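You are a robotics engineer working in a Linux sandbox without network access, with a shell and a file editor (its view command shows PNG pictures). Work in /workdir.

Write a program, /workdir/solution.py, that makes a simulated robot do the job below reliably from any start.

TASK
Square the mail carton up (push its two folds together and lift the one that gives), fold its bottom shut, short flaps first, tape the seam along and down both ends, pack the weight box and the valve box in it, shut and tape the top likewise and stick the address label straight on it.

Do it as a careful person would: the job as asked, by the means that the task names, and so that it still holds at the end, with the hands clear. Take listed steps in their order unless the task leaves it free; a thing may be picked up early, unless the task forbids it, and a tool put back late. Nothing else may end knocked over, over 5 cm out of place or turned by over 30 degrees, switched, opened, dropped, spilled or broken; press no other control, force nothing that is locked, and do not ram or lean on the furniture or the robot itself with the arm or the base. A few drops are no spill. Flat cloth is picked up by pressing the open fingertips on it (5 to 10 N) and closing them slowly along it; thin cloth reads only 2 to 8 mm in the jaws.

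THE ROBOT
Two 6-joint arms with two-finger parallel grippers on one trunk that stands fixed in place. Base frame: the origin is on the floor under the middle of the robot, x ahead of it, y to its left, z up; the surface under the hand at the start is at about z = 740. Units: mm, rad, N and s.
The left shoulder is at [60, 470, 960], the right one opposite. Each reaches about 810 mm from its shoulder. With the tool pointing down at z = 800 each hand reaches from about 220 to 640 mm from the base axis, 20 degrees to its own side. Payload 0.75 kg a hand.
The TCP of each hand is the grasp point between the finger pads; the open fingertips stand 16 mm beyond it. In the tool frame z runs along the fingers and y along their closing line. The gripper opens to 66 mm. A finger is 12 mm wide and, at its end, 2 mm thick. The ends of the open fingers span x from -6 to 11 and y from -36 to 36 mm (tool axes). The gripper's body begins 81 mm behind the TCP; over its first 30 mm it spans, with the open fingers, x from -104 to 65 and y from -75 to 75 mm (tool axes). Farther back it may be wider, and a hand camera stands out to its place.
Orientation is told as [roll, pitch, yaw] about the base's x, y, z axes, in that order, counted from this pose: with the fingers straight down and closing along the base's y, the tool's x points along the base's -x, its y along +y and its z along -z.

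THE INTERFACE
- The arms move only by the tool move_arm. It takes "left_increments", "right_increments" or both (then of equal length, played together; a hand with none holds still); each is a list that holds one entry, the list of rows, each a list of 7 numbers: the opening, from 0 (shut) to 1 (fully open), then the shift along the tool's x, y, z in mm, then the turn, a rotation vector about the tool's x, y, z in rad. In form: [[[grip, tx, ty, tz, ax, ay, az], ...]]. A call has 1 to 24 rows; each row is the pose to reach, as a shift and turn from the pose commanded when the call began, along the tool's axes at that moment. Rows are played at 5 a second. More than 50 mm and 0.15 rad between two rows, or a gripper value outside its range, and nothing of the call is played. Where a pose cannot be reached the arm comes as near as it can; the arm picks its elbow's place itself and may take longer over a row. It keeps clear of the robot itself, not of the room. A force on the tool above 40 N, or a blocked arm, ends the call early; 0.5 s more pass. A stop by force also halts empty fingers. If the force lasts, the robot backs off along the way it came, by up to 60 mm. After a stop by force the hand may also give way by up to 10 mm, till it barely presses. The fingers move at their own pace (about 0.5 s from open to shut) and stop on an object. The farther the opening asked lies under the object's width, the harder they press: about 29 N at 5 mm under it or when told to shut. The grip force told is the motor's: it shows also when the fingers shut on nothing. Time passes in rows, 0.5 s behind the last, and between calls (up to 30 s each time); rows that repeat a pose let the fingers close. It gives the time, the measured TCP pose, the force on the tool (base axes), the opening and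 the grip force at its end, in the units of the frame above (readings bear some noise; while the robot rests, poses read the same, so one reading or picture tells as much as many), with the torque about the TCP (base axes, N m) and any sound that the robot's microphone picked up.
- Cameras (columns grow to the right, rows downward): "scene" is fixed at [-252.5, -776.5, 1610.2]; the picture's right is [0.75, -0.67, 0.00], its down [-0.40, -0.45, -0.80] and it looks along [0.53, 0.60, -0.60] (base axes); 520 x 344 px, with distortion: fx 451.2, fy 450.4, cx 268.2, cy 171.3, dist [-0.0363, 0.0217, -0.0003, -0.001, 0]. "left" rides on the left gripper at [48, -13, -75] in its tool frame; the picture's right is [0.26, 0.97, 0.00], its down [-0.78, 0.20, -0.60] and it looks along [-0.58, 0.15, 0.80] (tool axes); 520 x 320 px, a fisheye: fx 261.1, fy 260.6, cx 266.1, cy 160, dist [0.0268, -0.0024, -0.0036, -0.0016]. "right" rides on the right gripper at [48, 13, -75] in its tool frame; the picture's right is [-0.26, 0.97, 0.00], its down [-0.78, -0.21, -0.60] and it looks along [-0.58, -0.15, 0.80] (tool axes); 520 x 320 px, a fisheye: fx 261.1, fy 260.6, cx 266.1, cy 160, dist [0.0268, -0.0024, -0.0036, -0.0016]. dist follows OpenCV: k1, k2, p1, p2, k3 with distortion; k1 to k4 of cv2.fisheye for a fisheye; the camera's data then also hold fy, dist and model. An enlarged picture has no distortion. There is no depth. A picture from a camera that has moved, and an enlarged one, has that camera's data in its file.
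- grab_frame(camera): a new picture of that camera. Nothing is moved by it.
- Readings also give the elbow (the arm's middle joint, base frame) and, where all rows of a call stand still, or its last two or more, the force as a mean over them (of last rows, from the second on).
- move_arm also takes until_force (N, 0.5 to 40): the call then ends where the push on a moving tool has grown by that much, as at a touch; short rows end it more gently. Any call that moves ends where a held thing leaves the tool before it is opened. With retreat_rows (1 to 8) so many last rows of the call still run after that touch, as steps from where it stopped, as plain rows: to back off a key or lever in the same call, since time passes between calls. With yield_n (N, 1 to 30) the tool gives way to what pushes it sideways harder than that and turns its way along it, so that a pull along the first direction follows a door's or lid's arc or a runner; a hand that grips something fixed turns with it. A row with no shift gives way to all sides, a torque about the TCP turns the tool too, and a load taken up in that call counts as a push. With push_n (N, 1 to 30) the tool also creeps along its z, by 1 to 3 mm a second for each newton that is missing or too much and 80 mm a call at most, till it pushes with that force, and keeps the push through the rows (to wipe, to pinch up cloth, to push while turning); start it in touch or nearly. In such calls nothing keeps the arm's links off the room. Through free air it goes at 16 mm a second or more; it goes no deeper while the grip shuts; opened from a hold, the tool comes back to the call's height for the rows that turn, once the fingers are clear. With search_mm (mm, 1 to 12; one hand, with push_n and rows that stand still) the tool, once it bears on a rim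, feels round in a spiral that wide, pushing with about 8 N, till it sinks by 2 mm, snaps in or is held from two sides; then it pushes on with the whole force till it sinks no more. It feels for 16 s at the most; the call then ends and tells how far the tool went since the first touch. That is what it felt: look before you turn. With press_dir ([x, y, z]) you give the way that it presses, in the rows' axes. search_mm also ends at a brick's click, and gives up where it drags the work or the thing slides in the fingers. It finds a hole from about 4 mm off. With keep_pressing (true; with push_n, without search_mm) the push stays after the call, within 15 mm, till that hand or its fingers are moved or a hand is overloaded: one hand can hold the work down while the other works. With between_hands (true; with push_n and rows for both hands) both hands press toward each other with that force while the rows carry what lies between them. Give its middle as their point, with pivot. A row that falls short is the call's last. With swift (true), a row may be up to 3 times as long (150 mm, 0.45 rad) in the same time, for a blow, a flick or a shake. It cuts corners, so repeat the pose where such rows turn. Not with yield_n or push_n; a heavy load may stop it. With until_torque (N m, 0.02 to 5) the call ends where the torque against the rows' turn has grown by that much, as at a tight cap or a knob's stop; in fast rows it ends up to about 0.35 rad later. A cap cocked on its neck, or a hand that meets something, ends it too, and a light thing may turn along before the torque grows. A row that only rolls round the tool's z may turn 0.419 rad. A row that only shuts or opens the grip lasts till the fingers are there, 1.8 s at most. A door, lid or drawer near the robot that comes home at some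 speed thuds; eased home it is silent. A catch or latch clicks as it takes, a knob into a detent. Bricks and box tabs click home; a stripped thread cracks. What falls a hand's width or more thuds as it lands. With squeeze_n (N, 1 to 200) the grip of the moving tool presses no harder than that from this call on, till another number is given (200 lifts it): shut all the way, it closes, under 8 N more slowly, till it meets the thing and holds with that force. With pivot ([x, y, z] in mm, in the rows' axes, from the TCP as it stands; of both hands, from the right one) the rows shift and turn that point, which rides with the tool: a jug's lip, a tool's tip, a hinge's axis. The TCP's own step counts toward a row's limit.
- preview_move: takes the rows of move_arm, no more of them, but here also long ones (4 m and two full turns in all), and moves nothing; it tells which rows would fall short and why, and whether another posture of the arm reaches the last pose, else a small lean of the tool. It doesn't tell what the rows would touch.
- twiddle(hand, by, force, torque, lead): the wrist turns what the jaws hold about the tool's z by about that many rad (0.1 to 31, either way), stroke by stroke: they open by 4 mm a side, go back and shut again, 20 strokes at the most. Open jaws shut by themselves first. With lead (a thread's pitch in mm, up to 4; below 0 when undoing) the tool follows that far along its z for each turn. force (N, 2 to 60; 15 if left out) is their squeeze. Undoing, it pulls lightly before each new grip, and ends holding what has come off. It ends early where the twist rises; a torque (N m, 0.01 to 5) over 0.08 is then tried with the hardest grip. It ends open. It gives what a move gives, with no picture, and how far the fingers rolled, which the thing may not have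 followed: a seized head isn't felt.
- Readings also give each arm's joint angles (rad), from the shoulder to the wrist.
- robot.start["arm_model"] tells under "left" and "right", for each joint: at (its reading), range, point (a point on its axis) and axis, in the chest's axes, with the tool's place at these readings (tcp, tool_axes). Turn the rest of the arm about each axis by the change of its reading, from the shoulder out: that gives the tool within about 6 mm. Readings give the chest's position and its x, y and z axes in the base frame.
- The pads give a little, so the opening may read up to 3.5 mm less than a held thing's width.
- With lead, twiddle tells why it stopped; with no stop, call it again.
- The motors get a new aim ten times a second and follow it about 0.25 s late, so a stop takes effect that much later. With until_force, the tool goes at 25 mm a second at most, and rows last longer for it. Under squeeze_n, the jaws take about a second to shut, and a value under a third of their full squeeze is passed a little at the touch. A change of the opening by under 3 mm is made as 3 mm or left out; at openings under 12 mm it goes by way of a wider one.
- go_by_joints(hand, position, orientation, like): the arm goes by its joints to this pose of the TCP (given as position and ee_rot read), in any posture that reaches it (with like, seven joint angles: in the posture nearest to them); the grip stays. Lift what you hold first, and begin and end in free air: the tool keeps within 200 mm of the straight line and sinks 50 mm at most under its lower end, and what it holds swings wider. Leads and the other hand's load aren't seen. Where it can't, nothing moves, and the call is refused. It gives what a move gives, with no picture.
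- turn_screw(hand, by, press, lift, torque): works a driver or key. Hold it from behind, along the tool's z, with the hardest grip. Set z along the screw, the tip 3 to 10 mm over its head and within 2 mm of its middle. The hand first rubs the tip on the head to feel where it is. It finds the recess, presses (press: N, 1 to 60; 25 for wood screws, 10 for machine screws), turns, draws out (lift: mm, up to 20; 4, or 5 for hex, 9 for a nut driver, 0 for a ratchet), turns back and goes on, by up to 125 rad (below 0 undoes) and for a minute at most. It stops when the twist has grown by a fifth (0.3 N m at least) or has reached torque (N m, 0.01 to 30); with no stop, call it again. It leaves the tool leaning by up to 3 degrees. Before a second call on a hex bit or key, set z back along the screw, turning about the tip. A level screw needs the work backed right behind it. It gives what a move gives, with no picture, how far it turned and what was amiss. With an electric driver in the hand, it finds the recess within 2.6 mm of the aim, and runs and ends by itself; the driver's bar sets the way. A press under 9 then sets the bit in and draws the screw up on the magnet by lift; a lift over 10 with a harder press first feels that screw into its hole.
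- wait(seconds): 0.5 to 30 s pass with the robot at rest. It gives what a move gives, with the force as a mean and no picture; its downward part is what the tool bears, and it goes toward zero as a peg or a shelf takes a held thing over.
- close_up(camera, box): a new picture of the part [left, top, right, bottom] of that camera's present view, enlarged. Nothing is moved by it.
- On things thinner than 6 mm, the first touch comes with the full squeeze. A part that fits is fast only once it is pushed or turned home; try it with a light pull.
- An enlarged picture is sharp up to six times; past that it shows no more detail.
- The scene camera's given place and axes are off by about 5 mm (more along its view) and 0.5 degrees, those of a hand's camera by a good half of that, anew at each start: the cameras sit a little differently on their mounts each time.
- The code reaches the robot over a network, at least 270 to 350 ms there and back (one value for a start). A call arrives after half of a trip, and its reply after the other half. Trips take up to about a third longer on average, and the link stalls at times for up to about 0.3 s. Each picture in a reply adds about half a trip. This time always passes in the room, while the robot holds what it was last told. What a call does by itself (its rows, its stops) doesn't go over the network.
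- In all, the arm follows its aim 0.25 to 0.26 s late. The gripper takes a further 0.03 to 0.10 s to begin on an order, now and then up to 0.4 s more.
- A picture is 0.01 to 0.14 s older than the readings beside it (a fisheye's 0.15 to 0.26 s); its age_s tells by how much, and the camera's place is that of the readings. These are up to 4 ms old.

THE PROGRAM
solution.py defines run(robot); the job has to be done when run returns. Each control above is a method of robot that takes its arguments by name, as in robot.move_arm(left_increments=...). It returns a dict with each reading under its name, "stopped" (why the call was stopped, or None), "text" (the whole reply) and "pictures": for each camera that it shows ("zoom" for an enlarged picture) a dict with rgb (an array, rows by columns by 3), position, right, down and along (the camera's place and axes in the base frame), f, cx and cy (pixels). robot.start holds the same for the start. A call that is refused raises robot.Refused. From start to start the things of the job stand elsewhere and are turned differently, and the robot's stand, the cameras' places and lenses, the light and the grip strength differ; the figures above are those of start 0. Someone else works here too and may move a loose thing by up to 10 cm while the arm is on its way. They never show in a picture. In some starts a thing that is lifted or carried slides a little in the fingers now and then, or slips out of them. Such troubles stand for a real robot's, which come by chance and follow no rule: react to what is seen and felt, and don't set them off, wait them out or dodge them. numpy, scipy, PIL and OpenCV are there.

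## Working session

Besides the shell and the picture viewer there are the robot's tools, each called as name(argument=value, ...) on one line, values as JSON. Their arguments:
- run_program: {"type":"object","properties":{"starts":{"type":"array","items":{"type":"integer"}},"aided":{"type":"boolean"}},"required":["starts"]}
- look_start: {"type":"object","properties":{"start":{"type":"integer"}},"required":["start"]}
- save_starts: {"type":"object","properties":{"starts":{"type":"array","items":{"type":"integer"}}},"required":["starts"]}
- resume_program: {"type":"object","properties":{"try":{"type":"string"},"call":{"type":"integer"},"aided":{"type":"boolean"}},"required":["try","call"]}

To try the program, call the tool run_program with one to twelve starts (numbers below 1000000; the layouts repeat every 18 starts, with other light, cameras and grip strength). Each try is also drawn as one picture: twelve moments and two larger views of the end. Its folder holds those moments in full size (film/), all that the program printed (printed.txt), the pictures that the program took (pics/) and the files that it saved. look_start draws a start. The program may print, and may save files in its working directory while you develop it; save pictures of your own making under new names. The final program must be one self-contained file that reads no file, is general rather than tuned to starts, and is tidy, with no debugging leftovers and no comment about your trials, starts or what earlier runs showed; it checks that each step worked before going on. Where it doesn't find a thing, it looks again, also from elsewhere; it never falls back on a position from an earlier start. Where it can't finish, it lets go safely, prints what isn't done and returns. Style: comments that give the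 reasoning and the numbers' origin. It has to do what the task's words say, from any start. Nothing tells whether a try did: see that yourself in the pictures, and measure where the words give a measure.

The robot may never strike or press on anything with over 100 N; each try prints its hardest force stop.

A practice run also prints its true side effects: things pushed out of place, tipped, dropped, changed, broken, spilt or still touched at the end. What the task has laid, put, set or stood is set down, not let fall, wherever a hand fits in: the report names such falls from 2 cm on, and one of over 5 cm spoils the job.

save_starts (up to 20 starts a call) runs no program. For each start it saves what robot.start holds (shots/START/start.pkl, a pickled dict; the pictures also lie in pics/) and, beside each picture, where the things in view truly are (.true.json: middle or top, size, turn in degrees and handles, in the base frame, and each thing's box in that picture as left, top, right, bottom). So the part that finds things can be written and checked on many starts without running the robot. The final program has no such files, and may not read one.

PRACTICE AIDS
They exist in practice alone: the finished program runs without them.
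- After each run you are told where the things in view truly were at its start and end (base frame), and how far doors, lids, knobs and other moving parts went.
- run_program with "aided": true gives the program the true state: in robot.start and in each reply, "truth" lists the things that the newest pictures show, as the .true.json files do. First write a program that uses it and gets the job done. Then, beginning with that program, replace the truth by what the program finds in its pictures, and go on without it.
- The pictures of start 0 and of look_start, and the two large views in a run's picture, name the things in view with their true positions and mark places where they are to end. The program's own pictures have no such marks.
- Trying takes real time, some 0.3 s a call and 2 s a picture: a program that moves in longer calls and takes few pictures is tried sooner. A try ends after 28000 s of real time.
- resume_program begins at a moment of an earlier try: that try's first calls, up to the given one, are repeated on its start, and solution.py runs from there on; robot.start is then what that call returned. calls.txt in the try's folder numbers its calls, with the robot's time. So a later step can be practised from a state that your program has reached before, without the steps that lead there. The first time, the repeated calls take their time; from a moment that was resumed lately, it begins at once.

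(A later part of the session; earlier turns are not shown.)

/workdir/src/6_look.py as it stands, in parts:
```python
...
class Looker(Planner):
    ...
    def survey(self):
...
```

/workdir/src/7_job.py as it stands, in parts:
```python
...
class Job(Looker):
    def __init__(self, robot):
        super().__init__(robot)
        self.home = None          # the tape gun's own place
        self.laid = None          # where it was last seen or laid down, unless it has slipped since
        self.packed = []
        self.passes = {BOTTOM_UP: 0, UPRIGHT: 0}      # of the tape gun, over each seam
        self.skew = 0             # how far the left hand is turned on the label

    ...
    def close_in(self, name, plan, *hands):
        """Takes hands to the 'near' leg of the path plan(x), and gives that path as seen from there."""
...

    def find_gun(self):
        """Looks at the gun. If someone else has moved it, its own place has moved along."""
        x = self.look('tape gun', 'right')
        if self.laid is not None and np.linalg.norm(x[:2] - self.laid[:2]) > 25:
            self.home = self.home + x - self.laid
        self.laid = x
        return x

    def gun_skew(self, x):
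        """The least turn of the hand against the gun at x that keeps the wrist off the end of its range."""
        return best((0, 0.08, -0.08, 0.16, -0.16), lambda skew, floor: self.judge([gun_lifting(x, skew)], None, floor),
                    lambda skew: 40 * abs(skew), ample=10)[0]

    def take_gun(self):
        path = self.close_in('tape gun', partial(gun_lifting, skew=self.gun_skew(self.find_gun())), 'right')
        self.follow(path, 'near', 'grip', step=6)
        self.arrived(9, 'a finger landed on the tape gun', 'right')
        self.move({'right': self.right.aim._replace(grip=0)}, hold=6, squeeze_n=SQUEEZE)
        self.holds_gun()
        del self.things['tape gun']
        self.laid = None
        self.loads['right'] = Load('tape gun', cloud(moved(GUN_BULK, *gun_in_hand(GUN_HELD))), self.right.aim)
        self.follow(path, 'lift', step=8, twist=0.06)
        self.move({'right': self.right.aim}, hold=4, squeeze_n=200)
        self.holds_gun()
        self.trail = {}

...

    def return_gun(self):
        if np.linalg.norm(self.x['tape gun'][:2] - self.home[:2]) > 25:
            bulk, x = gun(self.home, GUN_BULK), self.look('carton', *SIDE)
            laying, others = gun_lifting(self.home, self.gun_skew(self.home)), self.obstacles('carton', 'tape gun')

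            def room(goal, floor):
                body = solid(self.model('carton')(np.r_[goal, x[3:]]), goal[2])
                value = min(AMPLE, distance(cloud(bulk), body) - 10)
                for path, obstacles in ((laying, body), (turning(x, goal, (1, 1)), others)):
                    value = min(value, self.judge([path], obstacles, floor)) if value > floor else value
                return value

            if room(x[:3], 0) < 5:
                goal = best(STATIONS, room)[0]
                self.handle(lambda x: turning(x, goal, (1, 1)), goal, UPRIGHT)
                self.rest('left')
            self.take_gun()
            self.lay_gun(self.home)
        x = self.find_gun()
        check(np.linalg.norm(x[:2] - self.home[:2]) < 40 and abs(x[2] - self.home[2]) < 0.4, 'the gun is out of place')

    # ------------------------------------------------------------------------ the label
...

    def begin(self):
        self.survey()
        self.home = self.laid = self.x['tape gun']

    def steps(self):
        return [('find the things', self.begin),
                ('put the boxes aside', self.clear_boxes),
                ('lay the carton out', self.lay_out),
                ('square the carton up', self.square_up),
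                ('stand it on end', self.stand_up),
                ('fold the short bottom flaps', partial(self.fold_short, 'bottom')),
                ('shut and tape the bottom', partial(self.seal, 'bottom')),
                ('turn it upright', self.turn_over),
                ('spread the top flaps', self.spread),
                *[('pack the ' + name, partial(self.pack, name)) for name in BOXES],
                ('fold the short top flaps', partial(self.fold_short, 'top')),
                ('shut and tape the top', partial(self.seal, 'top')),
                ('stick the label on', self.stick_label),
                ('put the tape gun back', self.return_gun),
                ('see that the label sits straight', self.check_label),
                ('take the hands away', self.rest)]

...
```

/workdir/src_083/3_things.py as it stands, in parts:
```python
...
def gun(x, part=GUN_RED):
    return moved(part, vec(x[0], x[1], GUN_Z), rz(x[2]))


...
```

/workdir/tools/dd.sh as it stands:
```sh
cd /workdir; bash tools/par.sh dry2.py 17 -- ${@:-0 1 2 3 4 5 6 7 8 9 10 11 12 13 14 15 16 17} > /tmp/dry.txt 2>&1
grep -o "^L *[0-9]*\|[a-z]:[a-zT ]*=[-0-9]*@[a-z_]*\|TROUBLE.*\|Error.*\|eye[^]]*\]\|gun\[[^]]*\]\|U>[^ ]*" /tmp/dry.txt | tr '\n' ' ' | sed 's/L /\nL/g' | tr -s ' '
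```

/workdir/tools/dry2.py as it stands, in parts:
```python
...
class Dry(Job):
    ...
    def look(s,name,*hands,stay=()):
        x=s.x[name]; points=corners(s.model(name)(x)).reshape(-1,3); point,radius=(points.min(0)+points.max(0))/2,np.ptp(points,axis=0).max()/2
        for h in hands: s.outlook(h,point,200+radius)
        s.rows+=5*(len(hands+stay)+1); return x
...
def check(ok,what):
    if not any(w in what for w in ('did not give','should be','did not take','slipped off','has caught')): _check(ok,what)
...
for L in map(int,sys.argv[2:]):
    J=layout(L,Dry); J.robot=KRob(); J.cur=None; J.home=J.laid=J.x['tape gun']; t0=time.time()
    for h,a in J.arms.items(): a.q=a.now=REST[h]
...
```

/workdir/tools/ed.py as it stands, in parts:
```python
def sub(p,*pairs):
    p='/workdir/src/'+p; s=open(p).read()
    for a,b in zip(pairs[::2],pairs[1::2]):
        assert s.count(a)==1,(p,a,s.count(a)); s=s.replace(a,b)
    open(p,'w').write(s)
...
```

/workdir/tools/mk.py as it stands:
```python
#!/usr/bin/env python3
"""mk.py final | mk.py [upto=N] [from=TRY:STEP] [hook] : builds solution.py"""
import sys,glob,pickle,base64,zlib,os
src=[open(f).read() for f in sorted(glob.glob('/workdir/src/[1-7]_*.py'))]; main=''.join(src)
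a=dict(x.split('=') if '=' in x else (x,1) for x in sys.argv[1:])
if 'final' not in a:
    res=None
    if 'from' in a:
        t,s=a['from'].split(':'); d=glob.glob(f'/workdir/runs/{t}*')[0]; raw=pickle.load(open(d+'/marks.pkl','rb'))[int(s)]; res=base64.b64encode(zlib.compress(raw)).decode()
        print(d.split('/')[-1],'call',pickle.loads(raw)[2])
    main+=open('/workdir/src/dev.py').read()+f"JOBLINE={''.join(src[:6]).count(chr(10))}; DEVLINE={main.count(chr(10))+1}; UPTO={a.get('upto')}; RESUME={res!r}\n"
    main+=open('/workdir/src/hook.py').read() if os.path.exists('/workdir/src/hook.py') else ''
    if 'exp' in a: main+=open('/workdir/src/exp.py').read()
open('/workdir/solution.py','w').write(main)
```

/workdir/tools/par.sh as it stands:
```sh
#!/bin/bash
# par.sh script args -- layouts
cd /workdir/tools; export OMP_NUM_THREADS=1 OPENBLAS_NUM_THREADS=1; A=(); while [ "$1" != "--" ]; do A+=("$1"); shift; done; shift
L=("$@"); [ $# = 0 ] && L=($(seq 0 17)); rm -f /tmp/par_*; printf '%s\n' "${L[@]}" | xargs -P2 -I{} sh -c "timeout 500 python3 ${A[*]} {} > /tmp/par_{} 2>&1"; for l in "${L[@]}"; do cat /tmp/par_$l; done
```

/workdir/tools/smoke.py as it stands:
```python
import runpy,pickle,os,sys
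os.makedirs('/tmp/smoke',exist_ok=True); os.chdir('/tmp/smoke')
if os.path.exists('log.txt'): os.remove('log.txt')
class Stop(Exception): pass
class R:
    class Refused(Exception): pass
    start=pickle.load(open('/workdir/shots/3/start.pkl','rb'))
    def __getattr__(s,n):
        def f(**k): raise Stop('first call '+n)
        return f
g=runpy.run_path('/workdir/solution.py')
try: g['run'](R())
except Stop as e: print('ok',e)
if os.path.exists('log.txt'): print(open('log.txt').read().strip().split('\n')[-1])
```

```bash
cd /workdir; python3 - <<'E'
import sys; sys.path.insert(0,'tools')
from ed import *
sub('7_job.py','''    def find_gun(self):
        """Looks at the gun. If someone else has moved it, its own place has moved along."""
        x = self.look('tape gun', 'right')
        if self.laid is not None and np.linalg.norm(x[:2] - self.laid[:2]) > 25:
            self.home = self.home + x - self.laid
        self.laid = x
        return x

''','',
"""        self.home = None          # the tape gun's own place
        self.laid = None          # where it was last seen or laid down, unless it has slipped since
""","""        self.home = None          # where the tape gun was first taken from
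""",
"""        path = self.close_in('tape gun', partial(gun_lifting, skew=self.gun_skew(self.find_gun())), 'right')
""","""        skew = self.gun_skew(self.look('tape gun', 'right'))
        path = self.close_in('tape gun', partial(gun_lifting, skew=skew), 'right')
        if self.home is None:
            self.home = self.x['tape gun']
""",
"""        self.laid = None
""","",
"""        self.laid = x
""","",
"""    def return_gun(self):
        if np.linalg.norm(self.x['tape gun'][:2] - self.home[:2]) > 25:
""","""    def gun_at_home(self, within, turned):
        off = self.look('tape gun', 'right') - self.home
        return np.linalg.norm(off[:2]) < within and abs(off[2]) < turned

    def return_gun(self):
        if not self.gun_at_home(25, 0.25):
""",
"""        x = self.find_gun()
        check(np.linalg.norm(x[:2] - self.home[:2]) < 40 and abs(x[2] - self.home[2]) < 0.4, 'the gun is out of place')
""","""            check(self.gun_at_home(40, 0.4), 'the tape gun is out of place')
""",
"""    def begin(self):
        self.survey()
        self.home = self.laid = self.x['tape gun']

""","","self.begin)","self.survey)")
E
sed -i 's/J.home=J.laid=/J.home=/' tools/dry2.py; grep -n "begin" src/dev.py src/hook.py tools/dry2.py tools/smoke.py | cut -c1-200; cat src/5_plan.py
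```

```text
# ---------------------------------------------------------------------------- the planning

REST = {'left': vec(-0.18, -0.28, 1.9, 0, 1.52, -0.18), 'right': vec(-0.32, -0.25, 1.87, 0, 1.52, -0.32)}
Load = namedtuple('Load', 'name points taken')     # its points in the tool frame, and the aim it was taken at
AMPLE = 20        # mm of room beyond which one plan is as good as another


def slack(q):
    """Room left to a straight elbow in mm, and to the joints' ends and a straight wrist at 150 mm a rad."""
    if margin(q) < 0.025:
        return -99
    reach = (UPPER + FOREARM) * (1 - np.cos(max(0, q[2] - CRANK) / 2))
    return min(reach - 1, 150 * min(margin(q) - 0.02, abs(q[4]) - 0.05))


def sampled(aims):
    yield aims[0]
    for a, b in zip(aims, aims[1:]):
        w = turn_of(a.R.T @ b.R)
        n = 1 + int(max(np.linalg.norm(b.p - a.p) / 22, np.linalg.norm(w) / 0.2))
        for t in np.arange(1, n + 1) / n:
            yield Aim(a.p + (b.p - a.p) * t, a.R @ turn(w * t), b.grip)


def bent_over(way):
    """The way with its passages through a straight wrist made by that joint alone; else a load may be refused."""
    points = way[:1]
    for a, b in zip(way, way[1:]):
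        if a[4] * b[4] < 0:
            middle = a + (b - a) * a[4] / (a - b)[4]
            points += [np.r_[middle[:4], 0.25 * np.sign(q[4]), middle[5]] for q in (a, b)]
        points.append(b)
    return points


def aims_of(path, name):
    return [aim for leg in path.values() for aim in leg.get(name, [])]


def best(options, room, cost=lambda option: 0, floor=-np.inf, ample=AMPLE):
    """The option with the most room for its cost, and that room.

    room(option, floor) counts up to `ample`, and may give up once it is under the floor.
    """
    options = sorted(options, key=cost)
    check(options, 'there is no free place')
    top, choice = floor - cost(options[0]), options[0]
    for option in options:
        if top >= ample - cost(option):
            break
        value = min(ample, room(option, top + cost(option))) - cost(option)
        if value > top:
            top, choice = value, option
    return choice, top + cost(choice)


class Planner(Rig):
    """Knows what stands on the table and keeps the hands clear of it."""

    def __init__(self, robot):
        super().__init__(robot)
        self.things = {}                                   # name: shape
        self.loads = {}                                    # hand: what it holds
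        self.table = np.zeros(PLAN.shape[:2])              # how far inside the table's edge a cell is
        self.tall = np.full(PLAN.shape[:2], 999.0)         # how far from the leaflet's easel

    def obstacles(self, *but, other=None):
        """The things but those named; with `other`, also the hand that is not that one."""
        hands = [moved(hand(a.name, round(a.grip, 1))[0], a.p, a.R) for a in self.arms.values()
                 if other not in (None, a.name)]
        return joined(PLATFORM, *hands, *[body for name, body in self.things.items() if name not in but])

    def clearance(self, points, obstacles):
        height = points[:, 2] - TABLE       # the easel is 265 mm tall and leans back by half its height
        easel = np.maximum(on_plan(self.tall, points - np.outer(height, (0.5, 0, 0))), height - 265).min()
        return min(easel, distance(points, obstacles))

    def rehearse(self, name, aims, obstacles=None, load=None, floor=-np.inf):
        """The least room that a hand has along its aims, and the joints it should begin with."""
        arm, poses = self.arms[name], list(sampled(aims))

        def reach(q, floor):
            room = slack(q)
            for pose in poses[1:]:
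                if room <= max(floor, -99):
                    break
                before, q = q, arm.joints(pose, q)
                room = min(room, slack(q) if q is not None and np.abs(q - before).max() < 1.5 else -99)
            return min(room, AMPLE)

        first = arm.joints(poses[0])
        if first is None:
            return -99, None
        flipped = arm.joints(poses[0], first * (1, 1, 1, 1, -1, 1) - np.pi * np.sign(first) * (0, 0, 0, 1, 0, 1))
        first, room = best((first, flipped), lambda q, top: reach(q, max(top, floor)))
        for pose in poses if obstacles else ():
            if room <= floor:
                break
            points = hand(name, round(pose.grip, 1))[1]
            if load is not None and pose.grip == 0:
                points = np.vstack([points, load])
            room = min(room, self.clearance(pose.p + points @ pose.R.T, obstacles))
        return room, first

    def judge(self, paths, obstacles, floor=-np.inf, load=None):
        """The least room on any of the paths; it looks at reach first, which is quicker."""
        room = AMPLE
        for against, path, name in product((None, obstacles), paths, SIDE):
            aims = aims_of(path, name)
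            if aims and room > floor:
                room = min(room, self.rehearse(name, aims, against, load, floor)[0])
        return room

    def travel(self, name, goal, grip=None):
        """Swings a hand to an aim or to joint readings by the shortest way that is clear."""
        arm = self.arms[name]
        if isinstance(goal, Aim):
            goal, grip = arm.joints(goal), goal.grip
        check(margin(goal) > 0.02, 'a place is out of reach')
        grip = arm.grip if grip is None else grip
        obstacles = self.obstacles(other=name)
        points = hand(name, round(max(grip, arm.grip), 1))[1]
        if name in self.loads:
            points = np.vstack([points, self.loads[name].points])

        def room(q):
            p, R = arm.pose(q)
            placed = p + points @ R.T
            return min(self.clearance(placed, obstacles), placed[:, 2].min() - TABLE, 2 * AMPLE)

        def raised(q):
            p, R = arm.pose(q)
            home = unit((arm.shoulder - p) * (1, 1, 0))
            ups = [arm.joints(Aim(p + up * UP + back * home, R), q) for up, back in ((70, 0), (60, 70), (170, 70))]
            return [[]] + [[up] for up in ups if margin(up) > 0.1 and np.abs(up - q).max() < 1.2]

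        ends = room(arm.q), room(goal)

        def score(way, floor):
            value = AMPLE
            for a, b in zip(way, way[1:]):
                n = 2 + int(np.abs((b - a) * (3, 3, 3, 1, 1, 1)).max() / 0.2)
                for q in np.linspace(a, b, n)[1:]:
                    # The room asked for grows with the distance from either end, which may be tight.
                    wanted = min(2 * AMPLE, *[e + 40 * np.abs(q - end).max() for e, end in zip(ends, (arm.q, goal))])
                    value = min(value, AMPLE + room(q) - wanted)
                    if value <= floor:
                        return value
            return value

        ways = [bent_over([arm.q, *a, *via, *b, goal])
                for a, via, b in product(raised(arm.q), ([], [REST[name]]), raised(goal))]
        self.swing(name, best(ways, score, lambda way: np.abs(np.diff(way, axis=0)).max(1).sum())[0][1:], grip)

    def approach(self, path, *names):
        """Brings the hands to their first aims of a path, in wrist postures that last through it."""
        for name in names or SIDE:
            aims = aims_of(path, name)
            if aims:
                room, q = self.rehearse(name, aims)
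                check(room > -6, 'a place is out of reach')
                self.travel(name, q, aims[0].grip)
```

```bash
cd /workdir; python3 tools/mk.py && python3 tools/smoke.py | tail -3; timeout 560 bash tools/dd.sh 4 13 | sed 's/eye[^]]*\] //g' | cut -c1-400
```

```text
Trouble: first call move_arm.
Trouble: first call move_arm.
===== END

L4 gun[-20 -19] gun[ 0 -79] U>400,-200,25 gun[0 0] 
L13 l:label=4@take_box l:plat=-4@take_box gun[20 -80] gun[ 20 -100] r:slack=6@tape U>400,-207,25 gun[ 20 -160] gun[20 -60] U>370,-179,16 gun[ 20 -180] gun[0 0] 
```

run_program(starts=[76,103,74,78,81,72,68,85], aided=true)

```text
start 76: the program ran to its end; ended at 1478 s after 628 calls; force stops 0; side effects: none; picture: runs/090_start76/film.png
truly, at the start (base frame, mm): mail carton middle [490.0, -65.0, 742.0], turned -90.0 degrees; weight box middle [406.0, 116.0, 758.0], turned 19.0 degrees; mail carton inside top [445.0, -65.0, 828.0], turned -90.0 degrees; valve box middle [373.0, 236.0, 760.0], turned -99.0 degrees; address label middle [615.0, 180.0, 815.0], turned -90.0 degrees; mail carton left bottom flap middle [400.0, -30.0, 749.0], turned to 0.0 degrees (shut 90.0, open 0.0); mail carton front bottom flap middle [396.0, -65.0, 742.0], turned to 0.0 degrees (shut 90.0, open 0.0); mail carton back bottom flap middle [396.0, -235.0, 752.0], turned to 0.0 degrees (shut 90.0, open 0.0); mail carton left wall middle [490.0, -30.0, 749.0], turned to 2.0 degrees (shut 90.0, open 0.0); mail carton back wall middle [490.0, -235.0, 752.0], turned to 178.0 degrees (shut 90.0, open 0.0); mail carton left top flap middle [580.0, -30.0, 749.0], turned to 0.0 degrees (shut 90.0, open 0.0); mail carton front top flap middle [584.0, -65.0, 742.0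], turned to 0.0 degrees (shut 90.0, open 0.0); mail carton back top flap middle [584.0, -235.0, 752.0], turned to 0.0 degrees (shut 90.0, open 0.0); label feeder middle [641.0, 180.0, 777.0], turned -90.0 degrees
truly, at the end (base frame, mm): mail carton middle [497.0, -159.0, 792.0], turned -63.0 degrees; address label middle [377.0, -220.0, 845.0], turned -152.0 degrees; red tape gun middle [469.0, -506.0, 769.0], turned 9.0 degrees; mail carton right top flap middle [456.0, -269.0, 837.0], turned to 92.9 degrees (shut 90.0, open 0.0); mail carton right wall middle [476.0, -308.0, 792.0], turned to 89.8 degrees (shut 90.0, open 0.0); mail carton back top flap middle [381.0, -220.0, 843.0], turned to 90.4 degrees (shut 90.0, open 0.0); mail carton back wall middle [343.0, -239.0, 792.0], turned to 90.2 degrees (shut 90.0, open 0.0)
truly, parts that move: mail carton left bottom flap turns from 90 (shut) to 0 (open) degrees: 0 at the start, 0 to 147.7 on the way, 89.7 at the end; mail carton front bottom flap turns from 90 (shut) to 0 (open) degrees: 0 at the start, 0 to 90.5 on the way, 90 at the end; mail carton back bottom flap turns from 90 (shut) to 0 (open) degrees: 0 at the start, 0 to 90.5 on the way, 90 at the end; mail carton left wall turns from 90 (shut) to 0 (open) degrees: 2 at the start, 2 to 132.4 on the way, 89.8 at the end; mail carton back wall turns from 90 (shut) to 0 (open) degrees: 178 at the start, 47.6 to 178 on the way, 90.2 at the end; mail carton left top flap turns from 90 (shut) to 0 (open) degrees: 0 at the start, 0 to 147.2 on the way, 91.8 at the end; mail carton front top flap turns from 90 (shut) to 0 (open) degrees: 0 at the start, -44.6 to 90.5 on the way, 90.4 at the end; mail carton back top flap turns from 90 (shut) to 0 (open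) degrees: 0 at the start, -45.2 to 90.5 on the way, 90.4 at the end

start 103: the program ran to its end; ended at 1764 s after 767 calls; force stops 0; side effects: none; picture: runs/090_start103/film.png
truly, at the start (base frame, mm): mail carton middle [414.0, 18.0, 742.0], turned -109.0 degrees; weight box middle [336.0, 238.0, 758.0], turned -97.0 degrees; mail carton inside top [372.0, 32.0, 828.0], turned -109.0 degrees; valve box middle [222.0, 144.0, 760.0], turned -97.0 degrees; address label middle [439.0, 237.0, 815.0], turned -67.0 degrees; label feeder middle [463.0, 247.0, 777.0], turned -67.0 degrees; mail carton back bottom flap middle [271.0, -113.0, 752.0], turned to 0.0 degrees (shut 90.0, open 0.0); mail carton back wall middle [360.0, -143.0, 752.0], turned to 178.0 degrees (shut 90.0, open 0.0); mail carton front bottom flap middle [325.0, 48.0, 742.0], turned to 0.0 degrees (shut 90.0, open 0.0); mail carton left bottom flap middle [340.0, 80.0, 749.0], turned to 0.0 degrees (shut 90.0, open 0.0); mail carton left wall middle [425.0, 52.0, 749.0], turned to 2.0 degrees (shut 90.0, open 0.0); mail carton back top flap middle [449.0, -173.0, 752.0], turned to 0.0 degrees (shut 90.0, open 0.0); mail carton front top flap middle [503.0, -11.0, 742.0], turned to 0.0 degrees (shut 90.0, open 0.0); mail carton left top flap middle [510.0, 23.0, 749.0], turned to 0.0 degrees (shut 90.0, open 0.0)
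truly, at the end (base frame, mm): mail carton middle [459.0, -155.0, 792.0], turned -73.0 degrees; address label middle [410.0, -156.0, 845.0], turned -162.0 degrees; red tape gun middle [338.0, -403.0, 769.0], turned 15.0 degrees; label feeder middle [463.0, 247.0, 777.0], turned -68.0 degrees; mail carton right wall middle [410.0, -296.0, 792.0], turned to 90.7 degrees (shut 90.0, open 0.0); mail carton right top flap middle [399.0, -254.0, 837.0], turned to 93.4 degrees (shut 90.0, open 0.0); mail carton back top flap middle [334.0, -190.0, 843.0], turned to 90.3 degrees (shut 90.0, open 0.0); mail carton back wall middle [292.0, -202.0, 792.0], turned to 89.3 degrees (shut 90.0, open 0.0); mail carton front top flap middle [418.0, -168.0, 843.0], turned to 90.4 degrees (shut 90.0, open 0.0)
truly, parts that move: mail carton back bottom flap turns from 90 (shut) to 0 (open) degrees: 0 at the start, -1.4 to 90.4 on the way, 90 at the end; mail carton back wall turns from 90 (shut) to 0 (open) degrees: 178 at the start, 45.4 to 178 on the way, 89.3 at the end; mail carton front bottom flap turns from 90 (shut) to 0 (open) degrees: 0 at the start, -1.5 to 90.5 on the way, 90 at the end; mail carton left bottom flap turns from 90 (shut) to 0 (open) degrees: 0 at the start, 0 to 147.5 on the way, 89.7 at the end; mail carton left wall turns from 90 (shut) to 0 (open) degrees: 2 at the start, 2 to 134.6 on the way, 90.7 at the end; mail carton back top flap turns from 90 (shut) to 0 (open) degrees: 0 at the start, -42.2 to 90.5 on the way, 90.3 at the end; mail carton front top flap turns from 90 (shut) to 0 (open) degrees: 0 at the start, -42.1 to 90.5 on the way, 90.4 at the end; mail carton left top flap turns from 90 (shut) to 0 (open) degrees: 0 at the start, 0 to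 147.1 on the way, 91.7 at the end
Trouble: an arm was stopped on its way.
Trouble: the weight box has moved.

start 74: the program ran to its end; ended at 1475 s after 637 calls; force stops 0; side effects: none; picture: runs/090_start74/film.png
truly, at the start (base frame, mm): mail carton middle [390.0, -115.0, 742.0], turned -90.0 degrees; weight box middle [400.0, 64.0, 758.0], turned 26.0 degrees; mail carton inside top [345.0, -115.0, 828.0], turned -90.0 degrees; valve box middle [287.0, 93.0, 760.0], turned -92.0 degrees; address label middle [515.0, 130.0, 815.0], turned -90.0 degrees; mail carton left bottom flap middle [300.0, -80.0, 749.0], turned to 0.0 degrees (shut 90.0, open 0.0); mail carton front bottom flap middle [296.0, -115.0, 742.0], turned to 0.0 degrees (shut 90.0, open 0.0); mail carton left wall middle [390.0, -80.0, 749.0], turned to 2.0 degrees (shut 90.0, open 0.0); mail carton back bottom flap middle [296.0, -285.0, 752.0], turned to 0.0 degrees (shut 90.0, open 0.0); mail carton back wall middle [390.0, -285.0, 752.0], turned to 178.0 degrees (shut 90.0, open 0.0); mail carton left top flap middle [480.0, -80.0, 749.0], turned to 0.0 degrees (shut 90.0, open 0.0); mail carton front top flap middle [484.0, -115.0, 742.0], turned to 0.0 degrees (shut 90.0, open 0.0); label feeder middle [541.0, 130.0, 777.0], turned -90.0 degrees; mail carton back top flap middle [484.0, -285.0, 752.0], turned to 0.0 degrees (shut 90.0, open 0.0)
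truly, at the end (base frame, mm): mail carton middle [491.0, -155.0, 792.0], turned -63.0 degrees; address label middle [456.0, -175.0, 845.0], turned -153.0 degrees; red tape gun middle [376.0, -560.0, 769.0], turned 10.0 degrees; mail carton right top flap middle [450.0, -267.0, 837.0], turned to 92.9 degrees (shut 90.0, open 0.0); mail carton right wall middle [471.0, -305.0, 792.0], turned to 88.7 degrees (shut 90.0, open 0.0); mail carton back top flap middle [377.0, -218.0, 843.0], turned to 90.3 degrees (shut 90.0, open 0.0); mail carton back wall middle [338.0, -238.0, 792.0], turned to 91.3 degrees (shut 90.0, open 0.0)
truly, parts that move: mail carton left bottom flap turns from 90 (shut) to 0 (open) degrees: 0 at the start, 0 to 147.2 on the way, 89.7 at the end; mail carton front bottom flap turns from 90 (shut) to 0 (open) degrees: 0 at the start, 0 to 90.4 on the way, 90 at the end; mail carton left wall turns from 90 (shut) to 0 (open) degrees: 2 at the start, 2 to 134 on the way, 88.7 at the end; mail carton back bottom flap turns from 90 (shut) to 0 (open) degrees: 0 at the start, 0 to 90.4 on the way, 90 at the end; mail carton back wall turns from 90 (shut) to 0 (open) degrees: 178 at the start, 46 to 178 on the way, 91.3 at the end; mail carton left top flap turns from 90 (shut) to 0 (open) degrees: 0 at the start, 0 to 147.2 on the way, 90.7 at the end; mail carton front top flap turns from 90 (shut) to 0 (open) degrees: 0 at the start, -41.7 to 90.4 on the way, 90.3 at the end; mail carton back top flap turns from 90 (shut) to 0 (open) degrees: 0 at the start, -42.8 to 90.4 on the way, 90.3 at the end
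Trouble: the valve box has moved.

start 78: the program ran to its end; ended at 1819 s after 760 calls; force stops 0; side effects: none; picture: runs/090_start78/film.png
truly, at the start (base frame, mm): mail carton middle [390.0, -215.0, 742.0], turned -90.0 degrees; weight box middle [355.0, 58.0, 758.0], turned 87.0 degrees; mail carton inside top [345.0, -215.0, 828.0], turned -90.0 degrees; valve box middle [280.0, 20.0, 760.0], turned -86.0 degrees; address label middle [515.0, 30.0, 815.0], turned -90.0 degrees; mail carton back wall middle [390.0, -385.0, 752.0], turned to 178.0 degrees (shut 90.0, open 0.0); mail carton back bottom flap middle [296.0, -385.0, 752.0], turned to 0.0 degrees (shut 90.0, open 0.0); mail carton back top flap middle [484.0, -385.0, 752.0], turned to 0.0 degrees (shut 90.0, open 0.0); mail carton left wall middle [390.0, -180.0, 749.0], turned to 2.0 degrees (shut 90.0, open 0.0); mail carton front bottom flap middle [296.0, -215.0, 742.0], turned to 0.0 degrees (shut 90.0, open 0.0); mail carton left bottom flap middle [300.0, -180.0, 749.0], turned to 0.0 degrees (shut 90.0, open 0.0); mail carton front top flap middle [484.0, -215.0, 742.0], turned to 0.0 degrees (shut 90.0, open 0.0); mail carton left top flap middle [480.0, -180.0, 749.0], turned to 0.0 degrees (shut 90.0, open 0.0); label feeder middle [541.0, 30.0, 777.0], turned -90.0 degrees; red tape gun middle [364.0, -656.0, 769.0], turned 10.0 degrees; leaflet middle [779.0, -300.0, 873.0], turned -90.0 degrees
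truly, at the end (base frame, mm): mail carton middle [498.0, -154.0, 792.0], turned -63.0 degrees; address label middle [461.0, -174.0, 845.0], turned -152.0 degrees; red tape gun middle [381.0, -656.0, 769.0], turned 8.0 degrees; mail carton right top flap middle [457.0, -268.0, 837.0], turned to 92.7 degrees (shut 90.0, open 0.0); mail carton right wall middle [478.0, -305.0, 792.0], turned to 87.8 degrees (shut 90.0, open 0.0); mail carton back top flap middle [385.0, -220.0, 843.0], turned to 90.2 degrees (shut 90.0, open 0.0); mail carton back wall middle [347.0, -240.0, 792.0], turned to 92.2 degrees (shut 90.0, open 0.0)
truly, parts that move: mail carton back wall turns from 90 (shut) to 0 (open) degrees: 178 at the start, 45.8 to 178 on the way, 92.2 at the end; mail carton back bottom flap turns from 90 (shut) to 0 (open) degrees: 0 at the start, 0 to 90.5 on the way, 90 at the end; mail carton back top flap turns from 90 (shut) to 0 (open) degrees: 0 at the start, -43.7 to 90.4 on the way, 90.2 at the end; mail carton left wall turns from 90 (shut) to 0 (open) degrees: 2 at the start, 2 to 134.2 on the way, 87.8 at the end; mail carton front bottom flap turns from 90 (shut) to 0 (open) degrees: 0 at the start, 0 to 90.5 on the way, 90 at the end; mail carton left bottom flap turns from 90 (shut) to 0 (open) degrees: 0 at the start, 0 to 146.9 on the way, 89.7 at the end; mail carton front top flap turns from 90 (shut) to 0 (open) degrees: 0 at the start, -41.7 to 90.3 on the way, 90.2 at the end; mail carton left top flap turns from 90 (shut) to 0 (open) degrees: 0 at the start, 0 to 146.7 on the way, 90 at the end
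Trouble: an arm was stopped on its way.
Trouble: an arm was stopped on its way.

start 81: the program ran to its end; ended at 1575 s after 663 calls; force stops 0; side effects: none; picture: runs/090_start81/film.png
truly, at the start (base frame, mm): mail carton middle [372.0, -240.0, 742.0], turned -91.0 degrees; weight box middle [264.0, 119.0, 758.0], turned -79.0 degrees; mail carton inside top [327.0, -240.0, 828.0], turned -91.0 degrees; valve box middle [293.0, -25.0, 760.0], turned 91.0 degrees; address label middle [487.0, 9.0, 815.0], turned -58.0 degrees; mail carton back top flap middle [464.0, -411.0, 752.0], turned to 0.0 degrees (shut 90.0, open 0.0); mail carton back wall middle [370.0, -410.0, 752.0], turned to 178.0 degrees (shut 90.0, open 0.0); label feeder middle [509.0, 23.0, 777.0], turned -58.0 degrees; mail carton back bottom flap middle [276.0, -409.0, 752.0], turned to 0.0 degrees (shut 90.0, open 0.0); mail carton front top flap middle [466.0, -241.0, 742.0], turned to 0.0 degrees (shut 90.0, open 0.0); mail carton left top flap middle [462.0, -206.0, 749.0], turned to 0.0 degrees (shut 90.0, open 0.0); mail carton left wall middle [372.0, -205.0, 749.0], turned to 2.0 degrees (shut 90.0, open 0.0); leaflet middle [726.0, -311.0, 873.0], turned -107.0 degrees; mail carton front bottom flap middle [278.0, -239.0, 742.0], turned to 0.0 degrees (shut 90.0, open 0.0); mail carton left bottom flap middle [282.0, -204.0, 749.0], turned to 0.0 degrees (shut 90.0, open 0.0); red tape gun middle [463.0, -683.0, 769.0], turned 19.0 degrees
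truly, at the end (base frame, mm): mail carton middle [467.0, -175.0, 792.0], turned -64.0 degrees; address label middle [348.0, -229.0, 845.0], turned -154.0 degrees; red tape gun middle [470.0, -682.0, 769.0], turned 17.0 degrees; mail carton right top flap middle [424.0, -284.0, 837.0], turned to 93.4 degrees (shut 90.0, open 0.0); mail carton right wall middle [442.0, -323.0, 792.0], turned to 89.8 degrees (shut 90.0, open 0.0); mail carton back top flap middle [350.0, -232.0, 843.0], turned to 90.4 degrees (shut 90.0, open 0.0); mail carton back wall middle [311.0, -251.0, 792.0], turned to 90.2 degrees (shut 90.0, open 0.0); mail carton front top flap middle [429.0, -194.0, 843.0], turned to 90.4 degrees (shut 90.0, open 0.0)
truly, parts that move: mail carton back top flap turns from 90 (shut) to 0 (open) degrees: 0 at the start, -44.4 to 90.5 on the way, 90.4 at the end; mail carton back wall turns from 90 (shut) to 0 (open) degrees: 178 at the start, 45 to 178 on the way, 90.2 at the end; mail carton back bottom flap turns from 90 (shut) to 0 (open) degrees: 0 at the start, 0 to 90.5 on the way, 90 at the end; mail carton front top flap turns from 90 (shut) to 0 (open) degrees: 0 at the start, -40.5 to 90.5 on the way, 90.4 at the end; mail carton left top flap turns from 90 (shut) to 0 (open) degrees: 0 at the start, 0 to 147.4 on the way, 92.1 at the end; mail carton left wall turns from 90 (shut) to 0 (open) degrees: 2 at the start, 2 to 135 on the way, 89.8 at the end; mail carton front bottom flap turns from 90 (shut) to 0 (open) degrees: 0 at the start, 0 to 90.5 on the way, 90 at the end; mail carton left bottom flap turns from 90 (shut) to 0 (open) degrees: 0 at the start, 0 to 147.2 on the way, 89.7 at the end
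Trouble: the carton did not slide along.

start 72: the program ran to its end; ended at 1444 s after 599 calls; force stops 0; side effects: none; picture: runs/090_start72/film.png
truly, at the start (base frame, mm): mail carton middle [361.0, -46.0, 742.0], turned -85.0 degrees; weight box middle [398.0, 185.0, 758.0], turned 102.0 degrees; mail carton inside top [316.0, -50.0, 828.0], turned -85.0 degrees; valve box middle [276.0, 158.0, 760.0], turned -118.0 degrees; address label middle [548.0, 103.0, 815.0], turned -57.0 degrees; mail carton back wall middle [374.0, -216.0, 752.0], turned to 178.0 degrees (shut 90.0, open 0.0); mail carton back bottom flap middle [280.0, -223.0, 752.0], turned to 0.0 degrees (shut 90.0, open 0.0); mail carton front bottom flap middle [267.0, -54.0, 742.0], turned to 0.0 degrees (shut 90.0, open 0.0); mail carton left wall middle [358.0, -11.0, 749.0], turned to 2.0 degrees (shut 90.0, open 0.0); mail carton left bottom flap middle [268.0, -19.0, 749.0], turned to 0.0 degrees (shut 90.0, open 0.0); mail carton back top flap middle [468.0, -208.0, 752.0], turned to 0.0 degrees (shut 90.0, open 0.0); mail carton front top flap middle [454.0, -39.0, 742.0], turned to 0.0 degrees (shut 90.0, open 0.0); mail carton left top flap middle [447.0, -4.0, 749.0], turned to 0.0 degrees (shut 90.0, open 0.0); label feeder middle [570.0, 117.0, 777.0], turned -57.0 degrees
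truly, at the end (base frame, mm): mail carton middle [480.0, -169.0, 792.0], turned -66.0 degrees; address label middle [361.0, -218.0, 845.0], turned -156.0 degrees; red tape gun middle [466.0, -503.0, 769.0], turned 23.0 degrees; mail carton right top flap middle [433.0, -275.0, 837.0], turned to 93.2 degrees (shut 90.0, open 0.0); mail carton right wall middle [450.0, -315.0, 792.0], turned to 90.5 degrees (shut 90.0, open 0.0); mail carton back top flap middle [361.0, -220.0, 843.0], turned to 90.4 degrees (shut 90.0, open 0.0); mail carton back wall middle [321.0, -238.0, 792.0], turned to 89.5 degrees (shut 90.0, open 0.0); mail carton front top flap middle [441.0, -186.0, 843.0], turned to 90.4 degrees (shut 90.0, open 0.0)
truly, parts that move: mail carton back wall turns from 90 (shut) to 0 (open) degrees: 178 at the start, 46.6 to 178 on the way, 89.5 at the end; mail carton back bottom flap turns from 90 (shut) to 0 (open) degrees: 0 at the start, 0 to 90.5 on the way, 90 at the end; mail carton front bottom flap turns from 90 (shut) to 0 (open) degrees: 0 at the start, 0 to 90.6 on the way, 90 at the end; mail carton left wall turns from 90 (shut) to 0 (open) degrees: 2 at the start, 2 to 133.4 on the way, 90.5 at the end; mail carton left bottom flap turns from 90 (shut) to 0 (open) degrees: 0 at the start, 0 to 147.2 on the way, 89.7 at the end; mail carton back top flap turns from 90 (shut) to 0 (open) degrees: 0 at the start, -44.3 to 90.5 on the way, 90.4 at the end; mail carton front top flap turns from 90 (shut) to 0 (open) degrees: 0 at the start, -42.4 to 90.5 on the way, 90.4 at the end; mail carton left top flap turns from 90 (shut) to 0 (open) degrees: 0 at the start, 0 to 146.6 on the way, 91.9 at the end

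start 68: the program ran to its end; ended at 1507 s after 653 calls; force stops 0; side effects: none; picture: runs/090_start68/film.png
truly, at the start (base frame, mm): weight box middle [413.0, 220.0, 758.0], turned -70.0 degrees; mail carton inside top [429.0, -77.0, 828.0], turned -88.0 degrees; valve box middle [265.0, 31.0, 760.0], turned -89.0 degrees; address label middle [541.0, 166.0, 815.0], turned -106.0 degrees; mail carton front bottom flap middle [380.0, -79.0, 742.0], turned to 0.0 degrees (shut 90.0, open 0.0); mail carton back bottom flap middle [387.0, -248.0, 752.0], turned to 0.0 degrees (shut 90.0, open 0.0); mail carton left bottom flap middle [382.0, -43.0, 749.0], turned to 0.0 degrees (shut 90.0, open 0.0); mail carton back wall middle [481.0, -245.0, 752.0], turned to 178.0 degrees (shut 90.0, open 0.0); mail carton left wall middle [472.0, -40.0, 749.0], turned to 2.0 degrees (shut 90.0, open 0.0); mail carton right bottom flap middle [393.0, -283.0, 745.0], turned to -0.0 degrees (shut 90.0, open 0.0); mail carton right wall middle [482.0, -280.0, 745.0], turned to 2.0 degrees (shut 90.0, open 0.0); mail carton front top flap middle [568.0, -71.0, 742.0], turned to 0.0 degrees (shut 90.0, open 0.0); mail carton left top flap middle [562.0, -36.0, 749.0], turned to 0.0 degrees (shut 90.0, open 0.0); mail carton back top flap middle [575.0, -241.0, 752.0], turned to 0.0 degrees (shut 90.0, open 0.0); mail carton right top flap middle [572.0, -276.0, 745.0], turned to -0.0 degrees (shut 90.0, open 0.0); red tape gun middle [481.0, -446.0, 769.0], turned -8.0 degrees
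truly, at the end (base frame, mm): mail carton middle [495.0, -155.0, 792.0], turned -62.0 degrees; address label middle [375.0, -217.0, 845.0], turned -153.0 degrees; red tape gun middle [486.0, -430.0, 769.0], turned -8.0 degrees; mail carton right top flap middle [454.0, -267.0, 837.0], turned to 93.0 degrees (shut 90.0, open 0.0); mail carton right wall middle [474.0, -305.0, 792.0], turned to 89.1 degrees (shut 90.0, open 0.0); mail carton back top flap middle [380.0, -218.0, 843.0], turned to 90.3 degrees (shut 90.0, open 0.0); mail carton back wall middle [342.0, -238.0, 792.0], turned to 90.9 degrees (shut 90.0, open 0.0); label feeder middle [566.0, 158.0, 777.0], turned -106.0 degrees
truly, parts that move: mail carton front bottom flap turns from 90 (shut) to 0 (open) degrees: 0 at the start, 0 to 90.5 on the way, 90 at the end; mail carton back bottom flap turns from 90 (shut) to 0 (open) degrees: 0 at the start, 0 to 90.4 on the way, 90 at the end; mail carton left bottom flap turns from 90 (shut) to 0 (open) degrees: 0 at the start, 0 to 147.3 on the way, 89.7 at the end; mail carton back wall turns from 90 (shut) to 0 (open) degrees: 178 at the start, 46.9 to 178 on the way, 90.9 at the end; mail carton left wall turns from 90 (shut) to 0 (open) degrees: 2 at the start, 2 to 133.1 on the way, 89.1 at the end; mail carton right bottom flap turns from 90 (shut) to 0 (open) degrees: -0 at the start, -0 to 153.3 on the way, 89.8 at the end; mail carton right wall turns from 90 (shut) to 0 (open) degrees: 2 at the start, 2 to 133.1 on the way, 89.1 at the end; mail carton front top flap turns from 90 (shut) to 0 (open) degrees: 0 at the start, -44.4 to 90.4 on the way, 90.3 at the end

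start 85: the program ran to its end; ended at 1023 s after 417 calls; force stops 0; side effects: none; picture: runs/090_start85/film.png
truly, at the start (base frame, mm): mail carton middle [414.0, 18.0, 742.0], turned -109.0 degrees; weight box middle [336.0, 238.0, 758.0], turned -97.0 degrees; mail carton inside top [372.0, 32.0, 828.0], turned -109.0 degrees; valve box middle [222.0, 144.0, 760.0], turned -97.0 degrees; address label middle [439.0, 237.0, 815.0], turned -67.0 degrees; mail carton back wall middle [360.0, -143.0, 752.0], turned to 178.0 degrees (shut 90.0, open 0.0); mail carton back bottom flap middle [271.0, -113.0, 752.0], turned to 0.0 degrees (shut 90.0, open 0.0); mail carton front bottom flap middle [325.0, 48.0, 742.0], turned to 0.0 degrees (shut 90.0, open 0.0); mail carton left wall middle [425.0, 52.0, 749.0], turned to 2.0 degrees (shut 90.0, open 0.0); mail carton left bottom flap middle [340.0, 80.0, 749.0], turned to 0.0 degrees (shut 90.0, open 0.0); label feeder middle [463.0, 247.0, 777.0], turned -67.0 degrees; mail carton back top flap middle [449.0, -173.0, 752.0], turned to 0.0 degrees (shut 90.0, open 0.0); mail carton front top flap middle [503.0, -12.0, 742.0], turned to 0.0 degrees (shut 90.0, open 0.0); mail carton left top flap middle [510.0, 23.0, 749.0], turned to 0.0 degrees (shut 90.0, open 0.0); red tape gun middle [337.0, -403.0, 769.0], turned 17.0 degrees; leaflet middle [750.0, -130.0, 873.0], turned -91.0 degrees
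truly, at the end (base frame, mm): mail carton middle [333.0, -255.0, 876.0], turned -60.0 degrees; weight box middle [369.0, 546.0, 758.0], turned 180.0 degrees; mail carton inside top [408.0, -212.0, 921.0], turned -60.0 degrees; valve box middle [305.0, 364.0, 760.0], turned -178.0 degrees; address label middle [439.0, 237.0, 815.0], turned -68.0 degrees; red tape gun middle [481.0, -557.0, 767.0], turned 114.0 degrees; mail carton right wall middle [469.0, -318.0, 876.0], turned to 89.4 degrees (shut 90.0, open 0.0); mail carton right bottom flap middle [448.0, -280.0, 921.0], turned to 93.4 degrees (shut 90.0, open 0.0); mail carton front bottom flap middle [363.0, -238.0, 953.0], turned to 53.6 degrees (shut 90.0, open 0.0); label feeder middle [463.0, 247.0, 777.0], turned -68.0 degrees; mail carton right top flap middle [469.0, -318.0, 787.0], turned to 0.0 degrees (shut 90.0, open 0.0); mail carton back bottom flap middle [454.0, -187.0, 953.0], turned to 53.5 degrees (shut 90.0, open 0.0); mail carton front top flap middle [333.0, -255.0, 783.0], turned to 0.6 degrees (shut 90.0, open 0.0); mail carton left bottom flap middle [368.0, -145.0, 923.0], turned to 89.7 degrees (shut 90.0, open 0.0); mail carton back wall middle [484.0, -170.0, 876.0], turned to 90.6 degrees (shut 90.0, open 0.0)
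truly, parts that move: mail carton back wall turns from 90 (shut) to 0 (open) degrees: 178 at the start, 46.1 to 178 on the way, 90.6 at the end; mail carton back bottom flap turns from 90 (shut) to 0 (open) degrees: 0 at the start, 0 to 90.5 on the way, 53.5 at the end; mail carton front bottom flap turns from 90 (shut) to 0 (open) degrees: 0 at the start, 0 to 90.5 on the way, 53.6 at the end; mail carton left wall turns from 90 (shut) to 0 (open) degrees: 2 at the start, 2 to 133.9 on the way, 89.4 at the end; mail carton left bottom flap turns from 90 (shut) to 0 (open) degrees: 0 at the start, 0 to 147.3 on the way, 89.7 at the end; mail carton back top flap turns from 90 (shut) to 0 (open) degrees: 0 at the start, 0 to 1.2 on the way, 0.9 at the end; mail carton front top flap turns from 90 (shut) to 0 (open) degrees: 0 at the start, -0.1 to 0.6 on the way, 0.6 at the end; mail carton left top flap turns from 90 (shut) to 0 (open) degrees: 0 at the start, 0 to 0 on the way, -0 at the end
Trouble: the valve box has moved.
Trouble: an arm was stopped on its way.
Trouble: the tape gun is not to be seen.
Trouble: the tape gun is not to be seen.
Trouble: the tape gun is not to be seen.
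Trouble: the tape gun is not to be seen.
```

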